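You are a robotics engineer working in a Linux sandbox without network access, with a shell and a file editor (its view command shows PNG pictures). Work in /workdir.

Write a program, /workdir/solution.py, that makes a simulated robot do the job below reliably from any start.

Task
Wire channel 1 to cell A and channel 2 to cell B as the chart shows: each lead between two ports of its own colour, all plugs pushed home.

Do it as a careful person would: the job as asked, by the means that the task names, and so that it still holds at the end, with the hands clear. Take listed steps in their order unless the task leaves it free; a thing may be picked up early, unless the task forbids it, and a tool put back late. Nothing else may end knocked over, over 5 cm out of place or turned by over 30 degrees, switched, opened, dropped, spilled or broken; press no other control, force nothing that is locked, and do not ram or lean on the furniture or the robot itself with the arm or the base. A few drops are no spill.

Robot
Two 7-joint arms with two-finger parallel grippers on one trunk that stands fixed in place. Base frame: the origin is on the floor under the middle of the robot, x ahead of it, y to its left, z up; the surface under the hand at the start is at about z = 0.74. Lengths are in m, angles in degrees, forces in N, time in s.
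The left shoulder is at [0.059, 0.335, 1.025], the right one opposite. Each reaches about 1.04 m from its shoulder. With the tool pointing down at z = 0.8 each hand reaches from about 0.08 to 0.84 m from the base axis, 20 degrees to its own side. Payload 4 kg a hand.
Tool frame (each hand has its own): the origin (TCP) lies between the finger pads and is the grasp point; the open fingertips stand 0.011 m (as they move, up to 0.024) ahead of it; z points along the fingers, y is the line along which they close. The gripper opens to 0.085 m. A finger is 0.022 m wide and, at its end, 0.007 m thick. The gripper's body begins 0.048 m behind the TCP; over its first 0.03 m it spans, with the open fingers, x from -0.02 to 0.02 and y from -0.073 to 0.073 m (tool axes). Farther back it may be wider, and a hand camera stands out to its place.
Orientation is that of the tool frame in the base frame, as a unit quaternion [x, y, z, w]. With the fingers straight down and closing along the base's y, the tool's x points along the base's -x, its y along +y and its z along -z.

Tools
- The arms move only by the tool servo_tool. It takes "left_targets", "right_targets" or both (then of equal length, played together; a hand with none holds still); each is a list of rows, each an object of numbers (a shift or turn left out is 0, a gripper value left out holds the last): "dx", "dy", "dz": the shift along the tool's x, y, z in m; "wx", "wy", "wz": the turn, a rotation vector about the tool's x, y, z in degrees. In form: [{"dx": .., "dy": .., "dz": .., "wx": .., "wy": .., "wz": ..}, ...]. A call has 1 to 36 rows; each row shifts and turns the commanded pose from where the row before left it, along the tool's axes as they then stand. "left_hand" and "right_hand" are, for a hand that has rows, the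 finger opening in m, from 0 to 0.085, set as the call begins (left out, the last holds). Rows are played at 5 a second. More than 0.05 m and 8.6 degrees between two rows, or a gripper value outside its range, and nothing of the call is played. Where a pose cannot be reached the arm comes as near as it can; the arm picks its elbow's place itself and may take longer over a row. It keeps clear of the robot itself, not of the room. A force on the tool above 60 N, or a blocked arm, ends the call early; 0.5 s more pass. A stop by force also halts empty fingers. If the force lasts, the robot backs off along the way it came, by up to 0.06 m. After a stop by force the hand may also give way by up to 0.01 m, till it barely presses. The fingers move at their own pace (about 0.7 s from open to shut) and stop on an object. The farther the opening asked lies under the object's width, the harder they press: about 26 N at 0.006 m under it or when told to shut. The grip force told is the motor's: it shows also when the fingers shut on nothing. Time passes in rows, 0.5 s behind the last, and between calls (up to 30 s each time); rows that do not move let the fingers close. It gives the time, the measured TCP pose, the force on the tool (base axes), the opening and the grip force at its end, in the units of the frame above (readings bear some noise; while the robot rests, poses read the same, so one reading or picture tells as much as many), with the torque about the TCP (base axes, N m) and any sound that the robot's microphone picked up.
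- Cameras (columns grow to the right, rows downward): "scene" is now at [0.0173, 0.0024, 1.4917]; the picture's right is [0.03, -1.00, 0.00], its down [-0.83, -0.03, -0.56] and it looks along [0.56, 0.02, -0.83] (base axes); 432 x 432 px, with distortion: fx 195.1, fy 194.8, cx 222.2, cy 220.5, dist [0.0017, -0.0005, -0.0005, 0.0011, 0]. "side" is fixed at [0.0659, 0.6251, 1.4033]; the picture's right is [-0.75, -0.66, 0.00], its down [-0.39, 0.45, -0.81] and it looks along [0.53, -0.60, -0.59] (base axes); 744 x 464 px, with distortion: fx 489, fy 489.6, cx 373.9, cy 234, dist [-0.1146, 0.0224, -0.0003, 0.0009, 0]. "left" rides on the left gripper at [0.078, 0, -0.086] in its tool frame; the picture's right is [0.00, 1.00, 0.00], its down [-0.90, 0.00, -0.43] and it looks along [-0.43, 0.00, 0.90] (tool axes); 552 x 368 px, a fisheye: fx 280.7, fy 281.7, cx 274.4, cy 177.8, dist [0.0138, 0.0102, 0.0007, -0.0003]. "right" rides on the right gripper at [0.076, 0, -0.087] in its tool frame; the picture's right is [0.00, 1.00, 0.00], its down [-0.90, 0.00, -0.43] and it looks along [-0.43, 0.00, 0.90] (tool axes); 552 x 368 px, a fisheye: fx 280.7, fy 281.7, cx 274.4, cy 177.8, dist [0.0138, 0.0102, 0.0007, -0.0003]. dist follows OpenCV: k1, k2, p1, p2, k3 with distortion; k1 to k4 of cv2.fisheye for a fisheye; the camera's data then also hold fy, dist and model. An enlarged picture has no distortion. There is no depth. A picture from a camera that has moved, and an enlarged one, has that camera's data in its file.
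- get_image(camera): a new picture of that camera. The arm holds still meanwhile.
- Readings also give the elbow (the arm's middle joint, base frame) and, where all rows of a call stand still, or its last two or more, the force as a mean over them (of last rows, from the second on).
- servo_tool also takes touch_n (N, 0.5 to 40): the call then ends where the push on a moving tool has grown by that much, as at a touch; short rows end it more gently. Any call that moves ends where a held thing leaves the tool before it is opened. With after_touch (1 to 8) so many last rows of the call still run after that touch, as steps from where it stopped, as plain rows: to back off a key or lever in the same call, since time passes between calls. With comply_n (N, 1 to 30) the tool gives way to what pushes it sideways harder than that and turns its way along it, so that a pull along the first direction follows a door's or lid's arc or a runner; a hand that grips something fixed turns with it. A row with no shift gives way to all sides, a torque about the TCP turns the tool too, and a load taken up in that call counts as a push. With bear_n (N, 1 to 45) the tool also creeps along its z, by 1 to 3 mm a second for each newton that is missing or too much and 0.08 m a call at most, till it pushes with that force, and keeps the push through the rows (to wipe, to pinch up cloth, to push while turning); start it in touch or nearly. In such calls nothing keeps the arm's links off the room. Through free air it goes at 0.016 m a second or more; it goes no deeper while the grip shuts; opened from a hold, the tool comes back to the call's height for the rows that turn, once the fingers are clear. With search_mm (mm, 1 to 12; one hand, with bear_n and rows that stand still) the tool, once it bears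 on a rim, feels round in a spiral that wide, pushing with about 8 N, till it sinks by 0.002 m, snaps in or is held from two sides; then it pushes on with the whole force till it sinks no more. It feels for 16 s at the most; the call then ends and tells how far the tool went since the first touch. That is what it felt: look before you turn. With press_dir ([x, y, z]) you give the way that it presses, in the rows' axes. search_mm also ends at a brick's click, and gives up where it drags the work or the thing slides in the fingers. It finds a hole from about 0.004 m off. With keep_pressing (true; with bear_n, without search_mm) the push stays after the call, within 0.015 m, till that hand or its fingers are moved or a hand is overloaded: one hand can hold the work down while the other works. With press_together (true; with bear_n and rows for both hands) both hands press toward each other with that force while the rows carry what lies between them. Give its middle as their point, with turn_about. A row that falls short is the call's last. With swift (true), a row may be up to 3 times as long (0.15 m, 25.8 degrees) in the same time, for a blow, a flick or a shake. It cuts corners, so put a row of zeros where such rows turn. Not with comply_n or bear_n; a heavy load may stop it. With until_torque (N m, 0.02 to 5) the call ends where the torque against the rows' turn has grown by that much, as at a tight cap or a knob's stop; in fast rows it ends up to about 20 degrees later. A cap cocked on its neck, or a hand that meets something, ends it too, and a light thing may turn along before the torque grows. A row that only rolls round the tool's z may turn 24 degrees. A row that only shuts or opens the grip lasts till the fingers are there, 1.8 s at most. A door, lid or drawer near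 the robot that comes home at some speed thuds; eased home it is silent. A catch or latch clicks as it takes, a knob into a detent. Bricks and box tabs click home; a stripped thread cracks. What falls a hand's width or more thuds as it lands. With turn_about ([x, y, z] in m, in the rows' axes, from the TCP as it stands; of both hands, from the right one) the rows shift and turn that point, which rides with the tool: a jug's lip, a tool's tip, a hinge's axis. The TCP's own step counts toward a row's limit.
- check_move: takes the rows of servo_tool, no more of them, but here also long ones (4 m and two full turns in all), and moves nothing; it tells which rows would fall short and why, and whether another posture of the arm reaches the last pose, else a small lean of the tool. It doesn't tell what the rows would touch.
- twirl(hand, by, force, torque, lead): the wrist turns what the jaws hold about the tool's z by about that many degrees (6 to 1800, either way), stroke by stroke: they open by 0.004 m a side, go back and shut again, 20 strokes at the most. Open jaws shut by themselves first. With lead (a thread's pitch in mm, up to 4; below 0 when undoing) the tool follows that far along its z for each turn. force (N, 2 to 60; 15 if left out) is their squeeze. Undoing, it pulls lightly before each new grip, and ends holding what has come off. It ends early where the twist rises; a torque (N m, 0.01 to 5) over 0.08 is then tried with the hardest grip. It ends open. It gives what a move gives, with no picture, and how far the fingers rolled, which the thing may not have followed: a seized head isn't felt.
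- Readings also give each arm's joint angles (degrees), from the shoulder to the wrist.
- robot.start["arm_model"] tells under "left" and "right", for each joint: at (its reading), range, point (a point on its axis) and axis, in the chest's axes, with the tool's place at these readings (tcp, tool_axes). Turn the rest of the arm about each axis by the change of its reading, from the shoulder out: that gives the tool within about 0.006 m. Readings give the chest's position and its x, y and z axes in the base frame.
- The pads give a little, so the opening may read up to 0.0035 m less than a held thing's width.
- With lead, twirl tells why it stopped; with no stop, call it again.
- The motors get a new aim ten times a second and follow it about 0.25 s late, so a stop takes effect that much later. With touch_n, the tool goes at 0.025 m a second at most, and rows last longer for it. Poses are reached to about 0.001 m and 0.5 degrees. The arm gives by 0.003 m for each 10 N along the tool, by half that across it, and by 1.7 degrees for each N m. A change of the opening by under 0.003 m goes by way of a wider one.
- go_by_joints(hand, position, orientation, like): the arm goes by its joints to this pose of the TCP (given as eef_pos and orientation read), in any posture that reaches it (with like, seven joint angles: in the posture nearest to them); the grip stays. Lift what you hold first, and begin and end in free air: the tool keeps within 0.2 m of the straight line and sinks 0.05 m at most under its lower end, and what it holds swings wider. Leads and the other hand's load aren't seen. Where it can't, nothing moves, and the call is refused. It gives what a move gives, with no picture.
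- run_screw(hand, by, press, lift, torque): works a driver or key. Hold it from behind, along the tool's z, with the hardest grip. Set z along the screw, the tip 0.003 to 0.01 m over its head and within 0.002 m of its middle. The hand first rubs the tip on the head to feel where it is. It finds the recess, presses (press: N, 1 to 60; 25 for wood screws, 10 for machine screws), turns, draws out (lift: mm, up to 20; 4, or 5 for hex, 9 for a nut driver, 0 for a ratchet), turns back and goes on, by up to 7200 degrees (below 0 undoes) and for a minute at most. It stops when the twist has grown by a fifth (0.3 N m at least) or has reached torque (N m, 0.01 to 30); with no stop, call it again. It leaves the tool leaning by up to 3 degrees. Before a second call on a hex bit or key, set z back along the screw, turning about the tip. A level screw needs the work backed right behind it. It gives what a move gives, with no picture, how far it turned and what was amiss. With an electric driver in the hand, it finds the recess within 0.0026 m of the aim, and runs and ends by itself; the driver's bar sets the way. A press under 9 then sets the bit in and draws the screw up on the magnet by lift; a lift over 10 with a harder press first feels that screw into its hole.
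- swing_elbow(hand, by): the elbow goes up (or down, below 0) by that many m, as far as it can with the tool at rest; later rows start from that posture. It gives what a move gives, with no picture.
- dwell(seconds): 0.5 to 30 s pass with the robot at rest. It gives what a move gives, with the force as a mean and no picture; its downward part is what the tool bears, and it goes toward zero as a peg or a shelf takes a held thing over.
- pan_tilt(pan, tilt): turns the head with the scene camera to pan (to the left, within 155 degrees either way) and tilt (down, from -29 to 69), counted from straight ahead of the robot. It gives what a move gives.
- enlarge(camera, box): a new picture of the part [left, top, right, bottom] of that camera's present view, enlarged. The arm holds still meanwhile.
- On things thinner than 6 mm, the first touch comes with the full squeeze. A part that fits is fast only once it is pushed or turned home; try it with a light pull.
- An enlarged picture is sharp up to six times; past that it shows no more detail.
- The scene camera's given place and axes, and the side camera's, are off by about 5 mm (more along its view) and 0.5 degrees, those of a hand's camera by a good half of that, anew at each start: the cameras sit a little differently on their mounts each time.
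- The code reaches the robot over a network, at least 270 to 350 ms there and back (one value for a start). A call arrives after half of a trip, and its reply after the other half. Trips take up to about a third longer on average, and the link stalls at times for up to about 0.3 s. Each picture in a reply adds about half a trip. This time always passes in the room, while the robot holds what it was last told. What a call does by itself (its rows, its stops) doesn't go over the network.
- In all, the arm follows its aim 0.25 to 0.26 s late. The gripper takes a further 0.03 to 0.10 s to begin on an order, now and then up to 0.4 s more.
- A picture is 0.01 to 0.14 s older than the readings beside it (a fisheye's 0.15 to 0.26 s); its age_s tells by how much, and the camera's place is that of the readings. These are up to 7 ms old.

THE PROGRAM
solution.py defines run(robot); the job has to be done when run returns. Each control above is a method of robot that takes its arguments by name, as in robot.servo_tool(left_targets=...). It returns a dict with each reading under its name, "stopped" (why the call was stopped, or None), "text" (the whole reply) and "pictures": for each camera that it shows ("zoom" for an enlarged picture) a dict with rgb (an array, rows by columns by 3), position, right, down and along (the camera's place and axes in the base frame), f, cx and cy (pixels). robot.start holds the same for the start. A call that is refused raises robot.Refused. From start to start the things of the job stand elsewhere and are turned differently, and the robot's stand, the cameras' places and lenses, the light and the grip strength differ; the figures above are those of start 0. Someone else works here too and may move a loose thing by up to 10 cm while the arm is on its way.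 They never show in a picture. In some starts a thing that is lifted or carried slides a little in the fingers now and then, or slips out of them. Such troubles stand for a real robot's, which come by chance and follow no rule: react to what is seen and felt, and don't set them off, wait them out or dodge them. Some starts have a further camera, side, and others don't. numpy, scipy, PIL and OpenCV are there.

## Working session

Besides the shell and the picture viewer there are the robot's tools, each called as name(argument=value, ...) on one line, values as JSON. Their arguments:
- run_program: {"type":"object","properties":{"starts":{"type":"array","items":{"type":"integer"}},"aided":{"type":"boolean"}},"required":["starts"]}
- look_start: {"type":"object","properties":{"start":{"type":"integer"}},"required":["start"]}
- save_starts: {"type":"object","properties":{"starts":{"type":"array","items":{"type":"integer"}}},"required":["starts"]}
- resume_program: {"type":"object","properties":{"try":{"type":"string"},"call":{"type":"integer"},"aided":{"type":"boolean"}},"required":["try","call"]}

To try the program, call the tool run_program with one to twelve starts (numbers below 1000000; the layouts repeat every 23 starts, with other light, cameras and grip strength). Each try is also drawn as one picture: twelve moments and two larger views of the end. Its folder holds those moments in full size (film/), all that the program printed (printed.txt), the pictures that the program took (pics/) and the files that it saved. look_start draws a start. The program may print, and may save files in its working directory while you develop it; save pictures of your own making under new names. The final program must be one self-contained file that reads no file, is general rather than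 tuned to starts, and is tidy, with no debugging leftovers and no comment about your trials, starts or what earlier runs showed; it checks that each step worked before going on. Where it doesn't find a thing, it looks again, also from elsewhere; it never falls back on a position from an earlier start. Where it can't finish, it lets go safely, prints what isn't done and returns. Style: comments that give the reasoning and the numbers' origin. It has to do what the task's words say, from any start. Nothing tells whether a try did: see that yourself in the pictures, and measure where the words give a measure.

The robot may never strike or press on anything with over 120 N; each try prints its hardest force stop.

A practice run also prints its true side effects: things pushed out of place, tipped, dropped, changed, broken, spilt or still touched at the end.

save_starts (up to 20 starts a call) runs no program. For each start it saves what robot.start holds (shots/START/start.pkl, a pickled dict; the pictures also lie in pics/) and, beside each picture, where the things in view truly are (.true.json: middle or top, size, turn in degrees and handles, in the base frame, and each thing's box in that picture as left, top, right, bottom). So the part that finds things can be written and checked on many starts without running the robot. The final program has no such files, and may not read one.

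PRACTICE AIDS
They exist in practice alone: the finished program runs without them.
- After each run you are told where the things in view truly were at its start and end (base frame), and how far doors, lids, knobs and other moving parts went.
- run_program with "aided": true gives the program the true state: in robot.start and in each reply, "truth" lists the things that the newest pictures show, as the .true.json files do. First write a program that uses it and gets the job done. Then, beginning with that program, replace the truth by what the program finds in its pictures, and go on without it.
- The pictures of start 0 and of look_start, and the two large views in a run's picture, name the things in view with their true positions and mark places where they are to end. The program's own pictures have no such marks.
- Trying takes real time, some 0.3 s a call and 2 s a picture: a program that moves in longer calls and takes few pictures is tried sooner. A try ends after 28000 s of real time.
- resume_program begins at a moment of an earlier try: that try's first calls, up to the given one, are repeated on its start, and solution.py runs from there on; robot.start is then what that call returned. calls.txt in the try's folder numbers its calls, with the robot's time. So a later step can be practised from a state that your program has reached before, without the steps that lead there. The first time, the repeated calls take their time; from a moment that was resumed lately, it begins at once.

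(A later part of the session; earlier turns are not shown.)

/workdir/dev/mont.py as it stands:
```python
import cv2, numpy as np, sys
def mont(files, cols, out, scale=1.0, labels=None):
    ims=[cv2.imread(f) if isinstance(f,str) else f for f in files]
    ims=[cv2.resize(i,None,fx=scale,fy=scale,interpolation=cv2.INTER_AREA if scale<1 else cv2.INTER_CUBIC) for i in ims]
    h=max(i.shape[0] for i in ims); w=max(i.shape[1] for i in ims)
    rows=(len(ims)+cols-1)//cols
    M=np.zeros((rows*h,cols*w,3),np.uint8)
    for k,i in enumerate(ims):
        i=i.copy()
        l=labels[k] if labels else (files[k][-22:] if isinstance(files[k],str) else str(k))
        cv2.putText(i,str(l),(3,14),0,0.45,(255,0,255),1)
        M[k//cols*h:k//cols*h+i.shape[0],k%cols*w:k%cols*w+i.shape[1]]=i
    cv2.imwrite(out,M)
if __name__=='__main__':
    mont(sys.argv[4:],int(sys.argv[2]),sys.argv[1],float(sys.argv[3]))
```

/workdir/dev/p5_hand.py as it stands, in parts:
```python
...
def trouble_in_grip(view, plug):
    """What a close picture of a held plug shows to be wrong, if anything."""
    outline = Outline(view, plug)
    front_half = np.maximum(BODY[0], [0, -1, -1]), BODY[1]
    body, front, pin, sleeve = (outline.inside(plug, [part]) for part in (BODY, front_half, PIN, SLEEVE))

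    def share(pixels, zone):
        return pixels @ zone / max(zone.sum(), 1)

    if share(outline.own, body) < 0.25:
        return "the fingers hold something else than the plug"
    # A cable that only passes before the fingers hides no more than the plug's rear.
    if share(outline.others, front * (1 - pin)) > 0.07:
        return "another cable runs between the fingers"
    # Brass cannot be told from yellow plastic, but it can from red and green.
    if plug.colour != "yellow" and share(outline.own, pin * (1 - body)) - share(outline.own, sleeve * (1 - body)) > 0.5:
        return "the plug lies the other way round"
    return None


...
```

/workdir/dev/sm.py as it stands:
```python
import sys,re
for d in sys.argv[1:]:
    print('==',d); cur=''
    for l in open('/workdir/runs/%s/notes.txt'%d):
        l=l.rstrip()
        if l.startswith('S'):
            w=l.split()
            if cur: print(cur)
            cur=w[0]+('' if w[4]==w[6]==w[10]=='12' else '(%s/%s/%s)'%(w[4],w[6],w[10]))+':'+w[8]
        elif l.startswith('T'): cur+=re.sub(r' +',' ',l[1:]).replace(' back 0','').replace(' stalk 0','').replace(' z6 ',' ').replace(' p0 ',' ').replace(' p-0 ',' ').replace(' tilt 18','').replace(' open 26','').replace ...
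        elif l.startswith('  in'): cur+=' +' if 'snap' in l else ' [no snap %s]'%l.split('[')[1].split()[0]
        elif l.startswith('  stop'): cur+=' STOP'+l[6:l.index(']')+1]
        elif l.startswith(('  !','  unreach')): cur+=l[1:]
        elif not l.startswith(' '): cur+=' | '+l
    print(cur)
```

run_program(starts=[44,45,52,55,57,61,65,49,59,1012,1017,1019], aided=true)

```text
start 44: the program ran to its end; ended at 767 s after 392 calls; force stops 0; side effects: none; picture: runs/013_start44/film.png
truly, at the start (base frame, m): red patch lead middle [0.494, 0.046, 0.746]; red banana plug middle [0.604, 0.02, 0.746], turned -114.0 degrees; red banana plug middle [0.584, -0.023, 0.746], turned -116.0 degrees; green patch lead middle [0.517, 0.273, 0.743]; green banana plug middle [0.614, 0.329, 0.746], turned -71.0 degrees; green banana plug middle [0.628, 0.29, 0.746], turned -71.0 degrees; yellow patch lead middle [0.531, -0.106, 0.743]; yellow banana plug middle [0.642, -0.089, 0.746], turned -90.0 degrees; yellow banana plug middle [0.642, -0.131, 0.746], turned -90.0 degrees; red patch lead middle [0.518, 0.179, 0.743]; red banana plug middle [0.628, 0.205, 0.746], turned -88.0 degrees; red banana plug middle [0.63, 0.163, 0.746], turned -88.0 degrees; green patch lead middle [0.426, -0.221, 0.743]; green banana plug middle [0.51, -0.145, 0.746], turned -59.0 degrees; green banana plug middle [0.532, -0.181, 0.746], turned -59.0 degrees; yellow patch lead middle [0.533, 0.061, 0.743]
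truly, at the end (base frame, m): red patch lead middle [0.598, -0.079, 0.782]; red banana plug middle [0.658, 0.013, 0.785], turned -92.0 degrees; red banana plug middle [0.658, -0.228, 0.785], turned -91.0 degrees; green patch lead middle [0.554, 0.192, 0.766]; green banana plug middle [0.658, 0.235, 0.785], turned -90.0 degrees; green banana plug middle [0.658, 0.12, 0.785], turned -90.0 degrees; yellow patch lead middle [0.553, -0.127, 0.764]; yellow banana plug middle [0.658, -0.072, 0.785], turned -90.0 degrees; yellow banana plug middle [0.658, -0.187, 0.785], turned -90.0 degrees; red patch lead middle [0.553, 0.209, 0.764]; red banana plug middle [0.658, 0.277, 0.785], turned -90.0 degrees; red banana plug middle [0.658, 0.162, 0.785], turned -90.0 degrees; green patch lead middle [0.552, -0.087, 0.765]; green banana plug middle [0.658, -0.03, 0.785], turned -90.0 degrees; green banana plug middle [0.658, -0.145, 0.785], turned -90.0 degrees; yellow patch lead middle [0.609, 0.164, 0.787]
All twelve plugs are home. 15 tasks 1 setbacks

start 45: the program ran to its end; ended at 724 s after 349 calls; force stops 0; side effects: none; picture: runs/013_start45/film.png
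truly, at the start (base frame, m): red patch lead middle [0.479, 0.027, 0.743]; red banana plug middle [0.591, 0.009, 0.746], turned -111.0 degrees; red banana plug middle [0.576, -0.031, 0.746], turned -111.0 degrees; green patch lead middle [0.411, 0.296, 0.742]; green banana plug middle [0.524, 0.287, 0.746], turned -105.0 degrees; green banana plug middle [0.512, 0.246, 0.746], turned -105.0 degrees; yellow patch lead middle [0.45, -0.077, 0.743]; yellow banana plug middle [0.562, -0.089, 0.746], turned -106.0 degrees; yellow banana plug middle [0.55, -0.129, 0.746], turned -106.0 degrees; red patch lead middle [0.507, 0.213, 0.743]; red banana plug middle [0.609, 0.266, 0.746], turned -83.0 degrees; red banana plug middle [0.614, 0.224, 0.746], turned -83.0 degrees; green patch lead middle [0.469, -0.162, 0.743]; green banana plug middle [0.58, -0.185, 0.746], turned -113.0 degrees; green banana plug middle [0.564, -0.224, 0.746], turned -113.0 degrees; yellow patch lead middle [0.52, 0.09, 0.743]
truly, at the end (base frame, m): red patch lead middle [0.571, -0.107, 0.771]; red banana plug middle [0.658, 0.012, 0.785], turned -90.0 degrees; red banana plug middle [0.659, -0.229, 0.785], turned -90.0 degrees; green patch lead middle [0.553, 0.184, 0.767]; green banana plug middle [0.658, 0.235, 0.785], turned -90.0 degrees; green banana plug middle [0.658, 0.12, 0.785], turned -90.0 degrees; yellow patch lead middle [0.554, -0.125, 0.763]; yellow banana plug middle [0.658, -0.072, 0.785], turned -90.0 degrees; yellow banana plug middle [0.659, -0.187, 0.785], turned -90.0 degrees; red patch lead middle [0.555, 0.212, 0.762]; red banana plug middle [0.658, 0.277, 0.785], turned -90.0 degrees; red banana plug middle [0.658, 0.162, 0.785], turned -90.0 degrees; green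 patch lead middle [0.552, -0.086, 0.767]; green banana plug middle [0.658, -0.03, 0.785], turned -90.0 degrees; green banana plug middle [0.658, -0.145, 0.785], turned -90.0 degrees; yellow patch lead middle [0.571, 0.198, 0.77]
All twelve plugs are home. 13 tasks 1 setbacks

start 52: the program ran to its end; ended at 1008 s after 502 calls; force stops 0; side effects: none; picture: runs/013_start52/film.png
truly, at the start (base frame, m): red patch lead middle [0.535, 0.02, 0.743]; red banana plug middle [0.647, 0.024, 0.746], turned -99.0 degrees; red banana plug middle [0.641, -0.018, 0.746], turned -99.0 degrees; green patch lead middle [0.519, 0.237, 0.743]; green banana plug middle [0.621, 0.284, 0.746], turned -76.0 degrees; green banana plug middle [0.631, 0.243, 0.746], turned -76.0 degrees; yellow patch lead middle [0.503, -0.088, 0.743]; yellow banana plug middle [0.613, -0.065, 0.746], turned -89.0 degrees; yellow banana plug middle [0.614, -0.107, 0.746], turned -89.0 degrees; red patch lead middle [0.444, 0.106, 0.742]; red banana plug middle [0.555, 0.129, 0.746], turned -88.0 degrees; red banana plug middle [0.555, 0.087, 0.746], turned -89.0 degrees; green patch lead middle [0.502, -0.226, 0.743]; green banana plug middle [0.607, -0.184, 0.746], turned -79.0 degrees; green banana plug middle [0.615, -0.225, 0.746], turned -79.0 degrees; yellow patch lead middle [0.565, 0.131, 0.743]
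truly, at the end (base frame, m): red patch lead middle [0.619, -0.108, 0.773]; red banana plug middle [0.708, 0.012, 0.785], turned -90.0 degrees; red banana plug middle [0.709, -0.229, 0.785], turned -90.0 degrees; green patch lead middle [0.611, 0.201, 0.763]; green banana plug middle [0.708, 0.235, 0.785], turned -90.0 degrees; green banana plug middle [0.708, 0.12, 0.785], turned -90.0 degrees; yellow patch lead middle [0.606, -0.109, 0.773]; yellow banana plug middle [0.708, -0.072, 0.785], turned -90.0 degrees; yellow banana plug middle [0.709, -0.187, 0.785], turned -90.0 degrees; red patch lead middle [0.603, 0.213, 0.764]; red banana plug middle [0.708, 0.277, 0.785], turned -90.0 degrees; red banana plug middle [0.708, 0.162, 0.785], turned -90.0 degrees; green patch lead middle [0.604, -0.098, 0.767]; green banana plug middle [0.708, -0.03, 0.785], turned -90.0 degrees; green banana plug middle [0.709, -0.145, 0.785], turned -90.0 degrees; yellow patch lead middle [0.621, 0.201, 0.774]
All twelve plugs are home. 21 tasks 4 setbacks

start 55: the program ran to its end; ended at 769 s after 380 calls; force stops 0; side effects: none; picture: runs/013_start55/film.png
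truly, at the start (base frame, m): red patch lead middle [0.516, -0.006, 0.743]; red banana plug middle [0.621, 0.036, 0.746], turned -79.0 degrees; red banana plug middle [0.629, -0.005, 0.746], turned -79.0 degrees; green patch lead middle [0.509, 0.283, 0.743]; green banana plug middle [0.617, 0.317, 0.746], turned -83.0 degrees; green banana plug middle [0.622, 0.275, 0.746], turned -83.0 degrees; yellow patch lead middle [0.526, -0.141, 0.743]; yellow banana plug middle [0.615, -0.074, 0.746], turned -63.0 degrees; yellow banana plug middle [0.636, -0.112, 0.746], turned -65.0 degrees; red patch lead middle [0.427, 0.185, 0.743]; red banana plug middle [0.539, 0.203, 0.746], turned -92.0 degrees; red banana plug middle [0.537, 0.161, 0.746], turned -92.0 degrees; green patch lead middle [0.486, -0.165, 0.745]; green banana plug middle [0.599, -0.157, 0.746], turned -96.0 degrees; green banana plug middle [0.591, -0.215, 0.746], turned -106.0 degrees; yellow patch lead middle [0.515, 0.099, 0.743]
truly, at the end (base frame, m): red patch lead middle [0.571, -0.108, 0.771]; red banana plug middle [0.658, 0.012, 0.785], turned -90.0 degrees; red banana plug middle [0.658, -0.229, 0.785], turned -90.0 degrees; green patch lead middle [0.555, 0.191, 0.762]; green banana plug middle [0.658, 0.235, 0.785], turned -90.0 degrees; green banana plug middle [0.658, 0.12, 0.785], turned -90.0 degrees; yellow patch lead middle [0.556, -0.113, 0.765]; yellow banana plug middle [0.658, -0.072, 0.785], turned -90.0 degrees; yellow banana plug middle [0.658, -0.187, 0.785], turned -90.0 degrees; red patch lead middle [0.561, 0.206, 0.762]; red banana plug middle [0.658, 0.277, 0.785], turned -89.0 degrees; red banana plug middle [0.658, 0.162, 0.785], turned -90.0 degrees; green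 patch lead middle [0.553, -0.095, 0.766]; green banana plug middle [0.658, -0.03, 0.785], turned -90.0 degrees; green banana plug middle [0.658, -0.145, 0.785], turned -90.0 degrees; yellow patch lead middle [0.572, 0.198, 0.769]
All twelve plugs are home. 15 tasks 1 setbacks

start 57: the program ran to its end; ended at 891 s after 450 calls; force stops 0; side effects: none; picture: runs/013_start57/film.png
truly, at the start (base frame, m): red patch lead middle [0.463, -0.033, 0.747]; red banana plug middle [0.574, -0.017, 0.746], turned -97.0 degrees; red banana plug middle [0.569, -0.059, 0.746], turned -97.0 degrees; green patch lead middle [0.407, 0.258, 0.743]; green banana plug middle [0.519, 0.276, 0.746], turned -92.0 degrees; green banana plug middle [0.517, 0.234, 0.746], turned -92.0 degrees; yellow patch lead middle [0.378, -0.062, 0.743]; yellow banana plug middle [0.49, -0.057, 0.746], turned -98.0 degrees; yellow banana plug middle [0.484, -0.098, 0.746], turned -98.0 degrees; red patch lead middle [0.42, 0.086, 0.745]; red banana plug middle [0.508, 0.148, 0.746], turned -68.0 degrees; red banana plug middle [0.524, 0.131, 0.746], turned -58.0 degrees; green patch lead middle [0.36, -0.191, 0.742]; green banana plug middle [0.472, -0.198, 0.746], turned -105.0 degrees; green banana plug middle [0.462, -0.239, 0.746], turned -105.0 degrees; yellow patch lead middle [0.429, 0.056, 0.743]
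truly, at the end (base frame, m): red patch lead middle [0.523, -0.153, 0.772]; red banana plug middle [0.608, -0.038, 0.785], turned -90.0 degrees; red banana plug middle [0.608, -0.279, 0.785], turned -90.0 degrees; green patch lead middle [0.507, 0.133, 0.765]; green banana plug middle [0.608, 0.185, 0.785], turned -90.0 degrees; green banana plug middle [0.608, 0.07, 0.785], turned -90.0 degrees; yellow patch lead middle [0.503, -0.176, 0.765]; yellow banana plug middle [0.609, -0.122, 0.785], turned -90.0 degrees; yellow banana plug middle [0.609, -0.237, 0.785], turned -90.0 degrees; red patch lead middle [0.505, 0.158, 0.763]; red banana plug middle [0.608, 0.227, 0.785], turned -90.0 degrees; red banana plug middle [0.608, 0.112, 0.785], turned -90.0 degrees; green patch lead middle [0.51, -0.143, 0.764]; green banana plug middle [0.608, -0.08, 0.785], turned -90.0 degrees; green banana plug middle [0.608, -0.195, 0.785], turned -90.0 degrees; yellow patch lead middle [0.521, 0.148, 0.77]
All twelve plugs are home. 18 tasks 2 setbacks

start 61: the program ran to its end; ended at 855 s after 428 calls; force stops 0; side effects: none; picture: runs/013_start61/film.png
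truly, at the start (base frame, m): red patch lead middle [0.498, -0.022, 0.743]; red banana plug middle [0.61, -0.012, 0.746], turned -96.0 degrees; red banana plug middle [0.606, -0.054, 0.746], turned -96.0 degrees; green patch lead middle [0.526, 0.293, 0.743]; green banana plug middle [0.633, 0.258, 0.746], turned -119.0 degrees; green banana plug middle [0.613, 0.221, 0.746], turned -119.0 degrees; yellow patch lead middle [0.591, -0.165, 0.745]; yellow banana plug middle [0.692, -0.118, 0.746], turned -75.0 degrees; yellow banana plug middle [0.703, -0.158, 0.746], turned -75.0 degrees; red patch lead middle [0.56, 0.152, 0.743]; red banana plug middle [0.673, 0.156, 0.746], turned -99.0 degrees; red banana plug middle [0.667, 0.114, 0.746], turned -99.0 degrees; green patch lead middle [0.464, -0.169, 0.742]; green banana plug middle [0.575, -0.149, 0.746], turned -91.0 degrees; green banana plug middle [0.574, -0.191, 0.746], turned -91.0 degrees; yellow patch lead middle [0.573, 0.017, 0.743]
truly, at the end (base frame, m): red patch lead middle [0.621, -0.156, 0.77]; red banana plug middle [0.708, -0.038, 0.785], turned -90.0 degrees; red banana plug middle [0.708, -0.279, 0.785], turned -90.0 degrees; green patch lead middle [0.604, 0.141, 0.766]; green banana plug middle [0.708, 0.185, 0.785], turned -90.0 degrees; green banana plug middle [0.708, 0.07, 0.785], turned -90.0 degrees; yellow patch lead middle [0.603, -0.183, 0.762]; yellow banana plug middle [0.708, -0.122, 0.785], turned -89.0 degrees; yellow banana plug middle [0.708, -0.237, 0.785], turned -90.0 degrees; red patch lead middle [0.603, 0.16, 0.765]; red banana plug middle [0.708, 0.227, 0.785], turned -90.0 degrees; red banana plug middle [0.708, 0.112, 0.785], turned -90.0 degrees; green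 patch lead middle [0.606, -0.13, 0.764]; green banana plug middle [0.708, -0.08, 0.785], turned -90.0 degrees; green banana plug middle [0.708, -0.195, 0.785], turned -90.0 degrees; yellow patch lead middle [0.621, 0.153, 0.774]
All twelve plugs are home. 16 tasks 2 setbacks

start 65: the program ran to its end; ended at 1137 s after 563 calls; force stops 0; side effects: none; picture: runs/013_start65/film.png
truly, at the start (base frame, m): red patch lead middle [0.438, 0.082, 0.743]; red banana plug middle [0.559, 0.058, 0.746], turned -107.0 degrees; red banana plug middle [0.516, 0.017, 0.746], turned -109.0 degrees; green patch lead middle [0.458, 0.343, 0.743]; green banana plug middle [0.563, 0.384, 0.746], turned -80.0 degrees; green banana plug middle [0.57, 0.343, 0.746], turned -80.0 degrees; yellow patch lead middle [0.525, -0.031, 0.743]; yellow banana plug middle [0.636, -0.013, 0.746], turned -92.0 degrees; yellow banana plug middle [0.635, -0.055, 0.746], turned -92.0 degrees; red patch lead middle [0.452, 0.179, 0.744]; red banana plug middle [0.542, 0.251, 0.746], turned -60.0 degrees; red banana plug middle [0.556, 0.212, 0.746], turned -62.0 degrees; green patch lead middle [0.483, -0.217, 0.743]; green banana plug middle [0.575, -0.151, 0.746], turned -65.0 degrees; green banana plug middle [0.592, -0.189, 0.746], turned -65.0 degrees; yellow patch lead middle [0.441, 0.117, 0.744]
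truly, at the end (base frame, m): red patch lead middle [0.619, -0.017, 0.782]; red banana plug middle [0.658, 0.063, 0.785], turned -93.0 degrees; red banana plug middle [0.658, -0.178, 0.785], turned -93.0 degrees; green patch lead middle [0.592, 0.189, 0.773]; green banana plug middle [0.658, 0.285, 0.785], turned -90.0 degrees; green banana plug middle [0.658, 0.169, 0.785], turned -87.0 degrees; yellow patch lead middle [0.555, -0.066, 0.766]; yellow banana plug middle [0.658, -0.022, 0.785], turned -93.0 degrees; yellow banana plug middle [0.658, -0.137, 0.785], turned -90.0 degrees; red patch lead middle [0.617, 0.198, 0.788]; red banana plug middle [0.658, 0.326, 0.785], turned -87.0 degrees; red banana plug middle [0.658, 0.211, 0.785], turned -87.0 degrees; green patch lead middle [0.553, -0.048, 0.77]; green banana plug middle [0.658, 0.02, 0.785], turned -90.0 degrees; green banana plug middle [0.658, -0.095, 0.785], turned -90.0 degrees; yellow patch lead middle [0.581, 0.238, 0.77]
All twelve plugs are home. 23 tasks 5 setbacks

start 49: the program ran to its end; ended at 698 s after 342 calls; force stops 0; side effects: none; picture: runs/013_start49/film.png
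truly, at the start (base frame, m): red patch lead middle [0.396, -0.02, 0.743]; red banana plug middle [0.506, 0.006, 0.746], turned -85.0 degrees; red banana plug middle [0.507, -0.037, 0.746], turned -88.0 degrees; green patch lead middle [0.411, 0.286, 0.743]; green banana plug middle [0.52, 0.316, 0.746], turned -86.0 degrees; green banana plug middle [0.523, 0.274, 0.746], turned -86.0 degrees; yellow patch lead middle [0.386, -0.123, 0.743]; yellow banana plug middle [0.493, -0.086, 0.746], turned -82.0 degrees; yellow banana plug middle [0.499, -0.128, 0.746], turned -82.0 degrees; red patch lead middle [0.456, 0.166, 0.743]; red banana plug middle [0.558, 0.213, 0.746], turned -76.0 degrees; red banana plug middle [0.569, 0.172, 0.746], turned -76.0 degrees; green patch lead middle [0.478, -0.261, 0.743]; green banana plug middle [0.583, -0.22, 0.746], turned -80.0 degrees; green banana plug middle [0.591, -0.262, 0.746], turned -80.0 degrees; yellow patch lead middle [0.422, 0.009, 0.744]
truly, at the end (base frame, m): red patch lead middle [0.548, -0.08, 0.778]; red banana plug middle [0.608, 0.013, 0.785], turned -92.0 degrees; red banana plug middle [0.608, -0.228, 0.785], turned -91.0 degrees; green patch lead middle [0.504, 0.191, 0.767]; green banana plug middle [0.608, 0.235, 0.785], turned -90.0 degrees; green banana plug middle [0.608, 0.12, 0.785], turned -90.0 degrees; yellow patch lead middle [0.505, -0.135, 0.764]; yellow banana plug middle [0.608, -0.072, 0.785], turned -90.0 degrees; yellow banana plug middle [0.608, -0.187, 0.785], turned -90.0 degrees; red patch lead middle [0.503, 0.211, 0.765]; red banana plug middle [0.608, 0.277, 0.785], turned -90.0 degrees; red banana plug middle [0.608, 0.162, 0.785], turned -90.0 degrees; green patch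 lead middle [0.503, -0.088, 0.764]; green banana plug middle [0.608, -0.03, 0.785], turned -90.0 degrees; green banana plug middle [0.608, -0.145, 0.785], turned -90.0 degrees; yellow patch lead middle [0.559, 0.163, 0.786]
All twelve plugs are home. 13 tasks 0 setbacks

start 59: the program ran to its end; ended at 961 s after 469 calls; force stops 0; side effects: none; picture: runs/013_start59/film.png
truly, at the start (base frame, m): red patch lead middle [0.487, 0.06, 0.745]; red banana plug middle [0.592, 0.107, 0.746], turned -80.0 degrees; red banana plug middle [0.601, 0.036, 0.746], turned -89.0 degrees; green patch lead middle [0.521, 0.394, 0.743]; green banana plug middle [0.633, 0.38, 0.746], turned -108.0 degrees; green banana plug middle [0.62, 0.34, 0.746], turned -108.0 degrees; yellow patch lead middle [0.523, 0.039, 0.743]; yellow banana plug middle [0.624, -0.009, 0.746], turned -128.0 degrees; yellow banana plug middle [0.6, -0.043, 0.746], turned -123.0 degrees; red patch lead middle [0.397, 0.174, 0.742]; red banana plug middle [0.51, 0.184, 0.746], turned -96.0 degrees; red banana plug middle [0.505, 0.143, 0.746], turned -96.0 degrees; green patch lead middle [0.441, -0.146, 0.743]; green banana plug middle [0.55, -0.117, 0.746], turned -86.0 degrees; green banana plug middle [0.553, -0.159, 0.746], turned -86.0 degrees; yellow patch lead middle [0.521, 0.249, 0.743]
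truly, at the end (base frame, m): red patch lead middle [0.569, -0.051, 0.787]; red banana plug middle [0.658, 0.062, 0.785], turned -89.0 degrees; red banana plug middle [0.658, -0.179, 0.785], turned -91.0 degrees; green patch lead middle [0.555, 0.212, 0.766]; green banana plug middle [0.658, 0.285, 0.785], turned -90.0 degrees; green banana plug middle [0.658, 0.17, 0.785], turned -90.0 degrees; yellow patch lead middle [0.569, -0.048, 0.778]; yellow banana plug middle [0.658, -0.022, 0.785], turned -90.0 degrees; yellow banana plug middle [0.658, -0.137, 0.785], turned -90.0 degrees; red patch lead middle [0.553, 0.267, 0.763]; red banana plug middle [0.658, 0.327, 0.785], turned -90.0 degrees; red banana plug middle [0.658, 0.212, 0.785], turned -90.0 degrees; green patch lead middle [0.566, -0.029, 0.781]; green banana plug middle [0.658, 0.02, 0.785], turned -90.0 degrees; green banana plug middle [0.658, -0.095, 0.785], turned -90.0 degrees; yellow patch lead middle [0.577, 0.24, 0.771]
All twelve plugs are home. 18 tasks 0 setbacks

start 1012: the program ran to its end; ended at 887 s after 453 calls; force stops 0; side effects: none; picture: runs/013_start1012/film.png
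truly, at the start (base frame, m): red patch lead middle [0.456, -0.055, 0.745]; red banana plug middle [0.536, 0.013, 0.746], turned -64.0 degrees; red banana plug middle [0.56, -0.005, 0.746], turned -57.0 degrees; green patch lead middle [0.45, 0.352, 0.743]; green banana plug middle [0.562, 0.341, 0.746], turned -107.0 degrees; green banana plug middle [0.55, 0.301, 0.746], turned -107.0 degrees; yellow patch lead middle [0.459, -0.068, 0.743]; yellow banana plug middle [0.581, -0.081, 0.746], turned -100.0 degrees; yellow banana plug middle [0.547, -0.116, 0.746], turned -99.0 degrees; red patch lead middle [0.395, 0.221, 0.743]; red banana plug middle [0.509, 0.228, 0.746], turned -97.0 degrees; red banana plug middle [0.501, 0.187, 0.746], turned -95.0 degrees; green patch lead middle [0.385, -0.178, 0.743]; green banana plug middle [0.498, -0.174, 0.746], turned -98.0 degrees; green banana plug middle [0.492, -0.215, 0.746], turned -99.0 degrees; yellow patch lead middle [0.465, 0.161, 0.743]
truly, at the end (base frame, m): red patch lead middle [0.529, -0.111, 0.77]; red banana plug middle [0.608, 0.012, 0.785], turned -89.0 degrees; red banana plug middle [0.609, -0.229, 0.785], turned -90.0 degrees; green patch lead middle [0.502, 0.179, 0.765]; green banana plug middle [0.608, 0.235, 0.785], turned -90.0 degrees; green banana plug middle [0.608, 0.12, 0.785], turned -90.0 degrees; yellow patch lead middle [0.506, -0.116, 0.763]; yellow banana plug middle [0.608, -0.072, 0.785], turned -90.0 degrees; yellow banana plug middle [0.608, -0.187, 0.785], turned -90.0 degrees; red patch lead middle [0.505, 0.211, 0.763]; red banana plug middle [0.608, 0.277, 0.785], turned -90.0 degrees; red banana plug middle [0.608, 0.162, 0.785], turned -90.0 degrees; green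 patch lead middle [0.508, -0.106, 0.764]; green banana plug middle [0.608, -0.03, 0.785], turned -90.0 degrees; green banana plug middle [0.608, -0.145, 0.785], turned -90.0 degrees; yellow patch lead middle [0.521, 0.198, 0.771]
All twelve plugs are home. 17 tasks 4 setbacks

start 1017: the program ran to its end; ended at 701 s after 346 calls; force stops 0; side effects: none; picture: runs/013_start1017/film.png
truly, at the start (base frame, m): red patch lead middle [0.417, -0.079, 0.743]; red banana plug middle [0.525, -0.047, 0.746], turned -84.0 degrees; red banana plug middle [0.529, -0.089, 0.746], turned -84.0 degrees; green patch lead middle [0.414, 0.244, 0.743]; green banana plug middle [0.52, 0.282, 0.746], turned -81.0 degrees; green banana plug middle [0.526, 0.24, 0.746], turned -81.0 degrees; yellow patch lead middle [0.468, -0.136, 0.743]; yellow banana plug middle [0.579, -0.12, 0.746], turned -92.0 degrees; yellow banana plug middle [0.578, -0.162, 0.746], turned -92.0 degrees; red patch lead middle [0.431, 0.107, 0.743]; red banana plug middle [0.535, 0.149, 0.746], turned -79.0 degrees; red banana plug middle [0.543, 0.108, 0.746], turned -79.0 degrees; green patch lead middle [0.355, -0.222, 0.742]; green banana plug middle [0.463, -0.19, 0.746], turned -84.0 degrees; green banana plug middle [0.467, -0.232, 0.746], turned -84.0 degrees; yellow patch lead middle [0.455, 0.036, 0.743]
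truly, at the end (base frame, m): red patch lead middle [0.521, -0.16, 0.77]; red banana plug middle [0.608, -0.038, 0.785], turned -90.0 degrees; red banana plug middle [0.609, -0.279, 0.785], turned -90.0 degrees; green patch lead middle [0.502, 0.128, 0.767]; green banana plug middle [0.608, 0.185, 0.785], turned -90.0 degrees; green banana plug middle [0.608, 0.07, 0.785], turned -90.0 degrees; yellow patch lead middle [0.506, -0.164, 0.764]; yellow banana plug middle [0.608, -0.122, 0.785], turned -90.0 degrees; yellow banana plug middle [0.608, -0.237, 0.785], turned -90.0 degrees; red patch lead middle [0.503, 0.17, 0.763]; red banana plug middle [0.608, 0.227, 0.785], turned -90.0 degrees; red banana plug middle [0.608, 0.112, 0.785], turned -90.0 degrees; green patch lead middle [0.502, -0.146, 0.769]; green banana plug middle [0.608, -0.08, 0.785], turned -90.0 degrees; green banana plug middle [0.608, -0.195, 0.785], turned -90.0 degrees; yellow patch lead middle [0.521, 0.149, 0.771]
All twelve plugs are home. 13 tasks 0 setbacks

start 1019: the program ran to its end; ended at 934 s after 460 calls; force stops 0; side effects: none; picture: runs/013_start1019/film.png
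truly, at the start (base frame, m): red patch lead middle [0.57, -0.017, 0.743]; red banana plug middle [0.676, 0.022, 0.746], turned -81.0 degrees; red banana plug middle [0.683, -0.02, 0.746], turned -81.0 degrees; green patch lead middle [0.577, 0.222, 0.743]; green banana plug middle [0.655, 0.303, 0.746], turned -58.0 degrees; green banana plug middle [0.679, 0.268, 0.746], turned -55.0 degrees; yellow patch lead middle [0.517, -0.121, 0.743]; yellow banana plug middle [0.615, -0.065, 0.746], turned -69.0 degrees; yellow banana plug middle [0.627, -0.106, 0.746], turned -74.0 degrees; red patch lead middle [0.525, 0.211, 0.745]; red banana plug middle [0.631, 0.21, 0.748], turned -104.0 degrees; red banana plug middle [0.635, 0.173, 0.746], turned -104.0 degrees; green patch lead middle [0.52, -0.201, 0.743]; green banana plug middle [0.62, -0.15, 0.746], turned -72.0 degrees; green banana plug middle [0.632, -0.189, 0.746], turned -77.0 degrees; yellow patch lead middle [0.532, 0.115, 0.743]
truly, at the end (base frame, m): red patch lead middle [0.62, -0.109, 0.77]; red banana plug middle [0.708, 0.012, 0.785], turned -90.0 degrees; red banana plug middle [0.708, -0.229, 0.785], turned -90.0 degrees; green patch lead middle [0.605, 0.192, 0.765]; green banana plug middle [0.708, 0.235, 0.785], turned -90.0 degrees; green banana plug middle [0.708, 0.12, 0.785], turned -90.0 degrees; yellow patch lead middle [0.606, -0.115, 0.764]; yellow banana plug middle [0.708, -0.072, 0.785], turned -90.0 degrees; yellow banana plug middle [0.708, -0.187, 0.785], turned -90.0 degrees; red patch lead middle [0.604, 0.209, 0.763]; red banana plug middle [0.708, 0.277, 0.785], turned -89.0 degrees; red banana plug middle [0.708, 0.162, 0.785], turned -90.0 degrees; green patch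 lead middle [0.604, -0.097, 0.768]; green banana plug middle [0.708, -0.03, 0.785], turned -90.0 degrees; green banana plug middle [0.708, -0.145, 0.785], turned -90.0 degrees; yellow patch lead middle [0.624, 0.192, 0.772]
All twelve plugs are home. 17 tasks 3 setbacks
```

```bash
cd /workdir/dev; python3 sm.py $(ls ../runs | grep ^013) | grep -E "^==|!|PU|no snap|unreach|\(1" | cut -c1-170 | sed 's/the fingers //; s/ yaw / y/g; s/ shift / sh /; s/ left / L /; s/ right / R /'; python3 - <<'E'
import cv2,glob
from mont import mont
ims=[]
for s,ks in (('65',(0,8,12,14,17,-1)),):
    F=sorted(glob.glob('../runs/013_start%s/scene*.png'%s))
    for k in ks:
        im=cv2.imread(F[k])[:270,90:690].copy(); cv2.putText(im,'%s:%d'%(s,k),(5,240),0,0.7,(0,0,0),1); ims.append(cv2.resize(im,None,fx=0.85,fy=0.85,interpolation=cv2.INTER_AREA))
mont(ims,3,'m.png',1)
E
```

```text
== 013_start1012
S1:0 red ch1 L 136 140 y-2 c4/3 tilt 28 STOP [-0.3  0.3  1. ] ! the plug slipped out on the way.
S2:0 red ch1 L 118 136 y-6 c4/3 entry [0. 0.] [no snap 14.7] + STOP [-0.1  0.1  0.5]
S8:6 red cell B R 58 -51 y47 c7/5 tilt 28 entry [-13. 20.] [no snap 34.7] ! the plug fell out of its port.
S9:6 red cell B R 38 -286 z7 y-23 p1 c0/0 tilt 17 ! did not close on the plug alone.
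S13:9 yellow cell A L 48 127 y-16 c3/3 entry [-3. 20.] ! met something on the way in.
== 013_start1017
== 013_start1019
S7:6 green ch1 L 44 221 y35 c4/3 entry [ -3. -12.] back 18 [no snap 15.5] +
S10:9 yellow ch2 R 45 -86 y28 c15/15 open 17 entry [-13. 0.] back 30 ! did not close on the plug alone.
S11:9 yellow ch2 R 38 -83 y28 c16/16 tilt 28 open 17 entry [0. 0.] back 38 ! met something on the way down.
S13:9 yellow ch2 R 31 -105 y18 c1/1 tilt 28 [no snap 3.4] [no snap 0.2] ! the pin did not find its hole.
== 013_start44
S9:7 red ch2 R 38 -31 z8 y35 p4 c6/6 tilt 24 open 17 entry [-13. -0.] ! did not close on the plug alone.
S10:7 red ch2 R 41 -22 z8 y41 p3 c6/6 tilt 15 open 17 entry [-13. 0.] [no snap 12.7] +
S13:10 yellow ch1 L 85 -26 z8 y62 p7 c10/3 tilt 11 entry [-4. 11.] [no snap 14.8] +
== 013_start45
S5:5 red ch1 L 32 181 y6 c5/5 tilt 28 entry [-13. -20.] [no snap 36.6] ! the plug fell out of its port.
S11(12/11/12):10
== 013_start49
S9:8 red ch2 R 112 -36 y12 c2/1 open 17 [no snap 16.6] +
== 013_start52
S4:2 red cell A L 186 127 y12 c7/5 entry [-13. -0.] back 30 ! another cable runs between the fingers.
S5:2 yellow ch1 L 47 70 y3 c3/3 entry [ -3. -20.] ! met something on the way down.
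S6:2 yellow ch1 L 47 70 y3 c4/3 entry [ -3. -28.] ! met something on the way in.
S7:2 red cell A L 186 128 y11 c11/8 entry [ -8. -12.] STOP [-0.3  0.2 -0.2] ! the lead is caught.
== 013_start55
S10:9 yellow cell A L 58 113 z5 y26 p6 c5/5 tilt 12 open 20 entry [-4. 36.] STOP [ 0.4  0.7 -0.1] ! the plug slipped out on the way.
== 013_start57
S10:9 yellow cell A L 38 82 y11 c13/13 open 17 entry [-13. 20.] back 16 ! met something on the way in.
S14:11 yellow ch2 R 72 -26 y54 c3/3 entry [-3. 28.] ! held like this the plug cannot be pushed home.
S16:12 yellow ch1 PUSH L 15 33 z46 y0 c0/0 [no snap 16.9]
S17:12 yellow cell B PUSH R 17 -233 z46 y0 c0/0 [no snap 17.]
== 013_start59
S1:1 red ch1 R 152 48 y-73 c0/0 [no snap 14.1] +
S13:9 yellow ch2 R 111 -15 y39 c7/7 open 17 entry [0. 0.] [no snap 13.7] +
S16:12 red cell A PUSH L 16 232 z46 y-0 c0/0 [no snap 17.5]
S17:12 red ch1 PUSH L 17 117 z45 y-0 c0/0 [no snap 18.1]
== 013_start61
S13:11 red cell B R 35 -78 y-7 c12/12 tilt 28 open 17 entry [-13. -20.] ! met something on the way in.
S14:11 red cell B R 35 -78 y-7 c9/9 tilt 28 open 20 entry [-13. -12.] ! met something on the way down.
== 013_start65
S10:7 red cell B R 156 -86 z8 y-89 c0/0 STOP [ 0.3  3.  -0.9] ! the lead is caught.
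S11:7 red cell B R 89 -225 z10 y-28 p-11 c1/1 tilt 39 STOP [ 0.1  3.9 -0.8] ! the lead is caught.
S14:8 yellow cell B R 39 -150 y-1 c4/4 tilt 28 entry [-13. 0.] back 30 STOP [-2.4  2.2 -2.7] ! the lead is caught.
S15:8 yellow cell B R 72 -197 z11 y3 p13 c4/4 tilt 5 entry [-13. -0.] back 18 ! did not close on the plug alone.
S16:8 yellow cell B R 72 -195 z11 y5 p14 c7/6 tilt 4 back 17 ! did not close on the plug alone.
S18:9 yellow cell B R 58 -207 z9 y-50 p9 c4/4 tilt 9 entry [ -5. -37.] [no snap 14.6] +
S21:12 yellow ch2 PUSH R 16 -117 z46 y-0 c0/0 [no snap 17.5]
S22:12 yellow ch1 PUSH L 16 33 z45 y-0 c0/0 [no snap 17.3]
```

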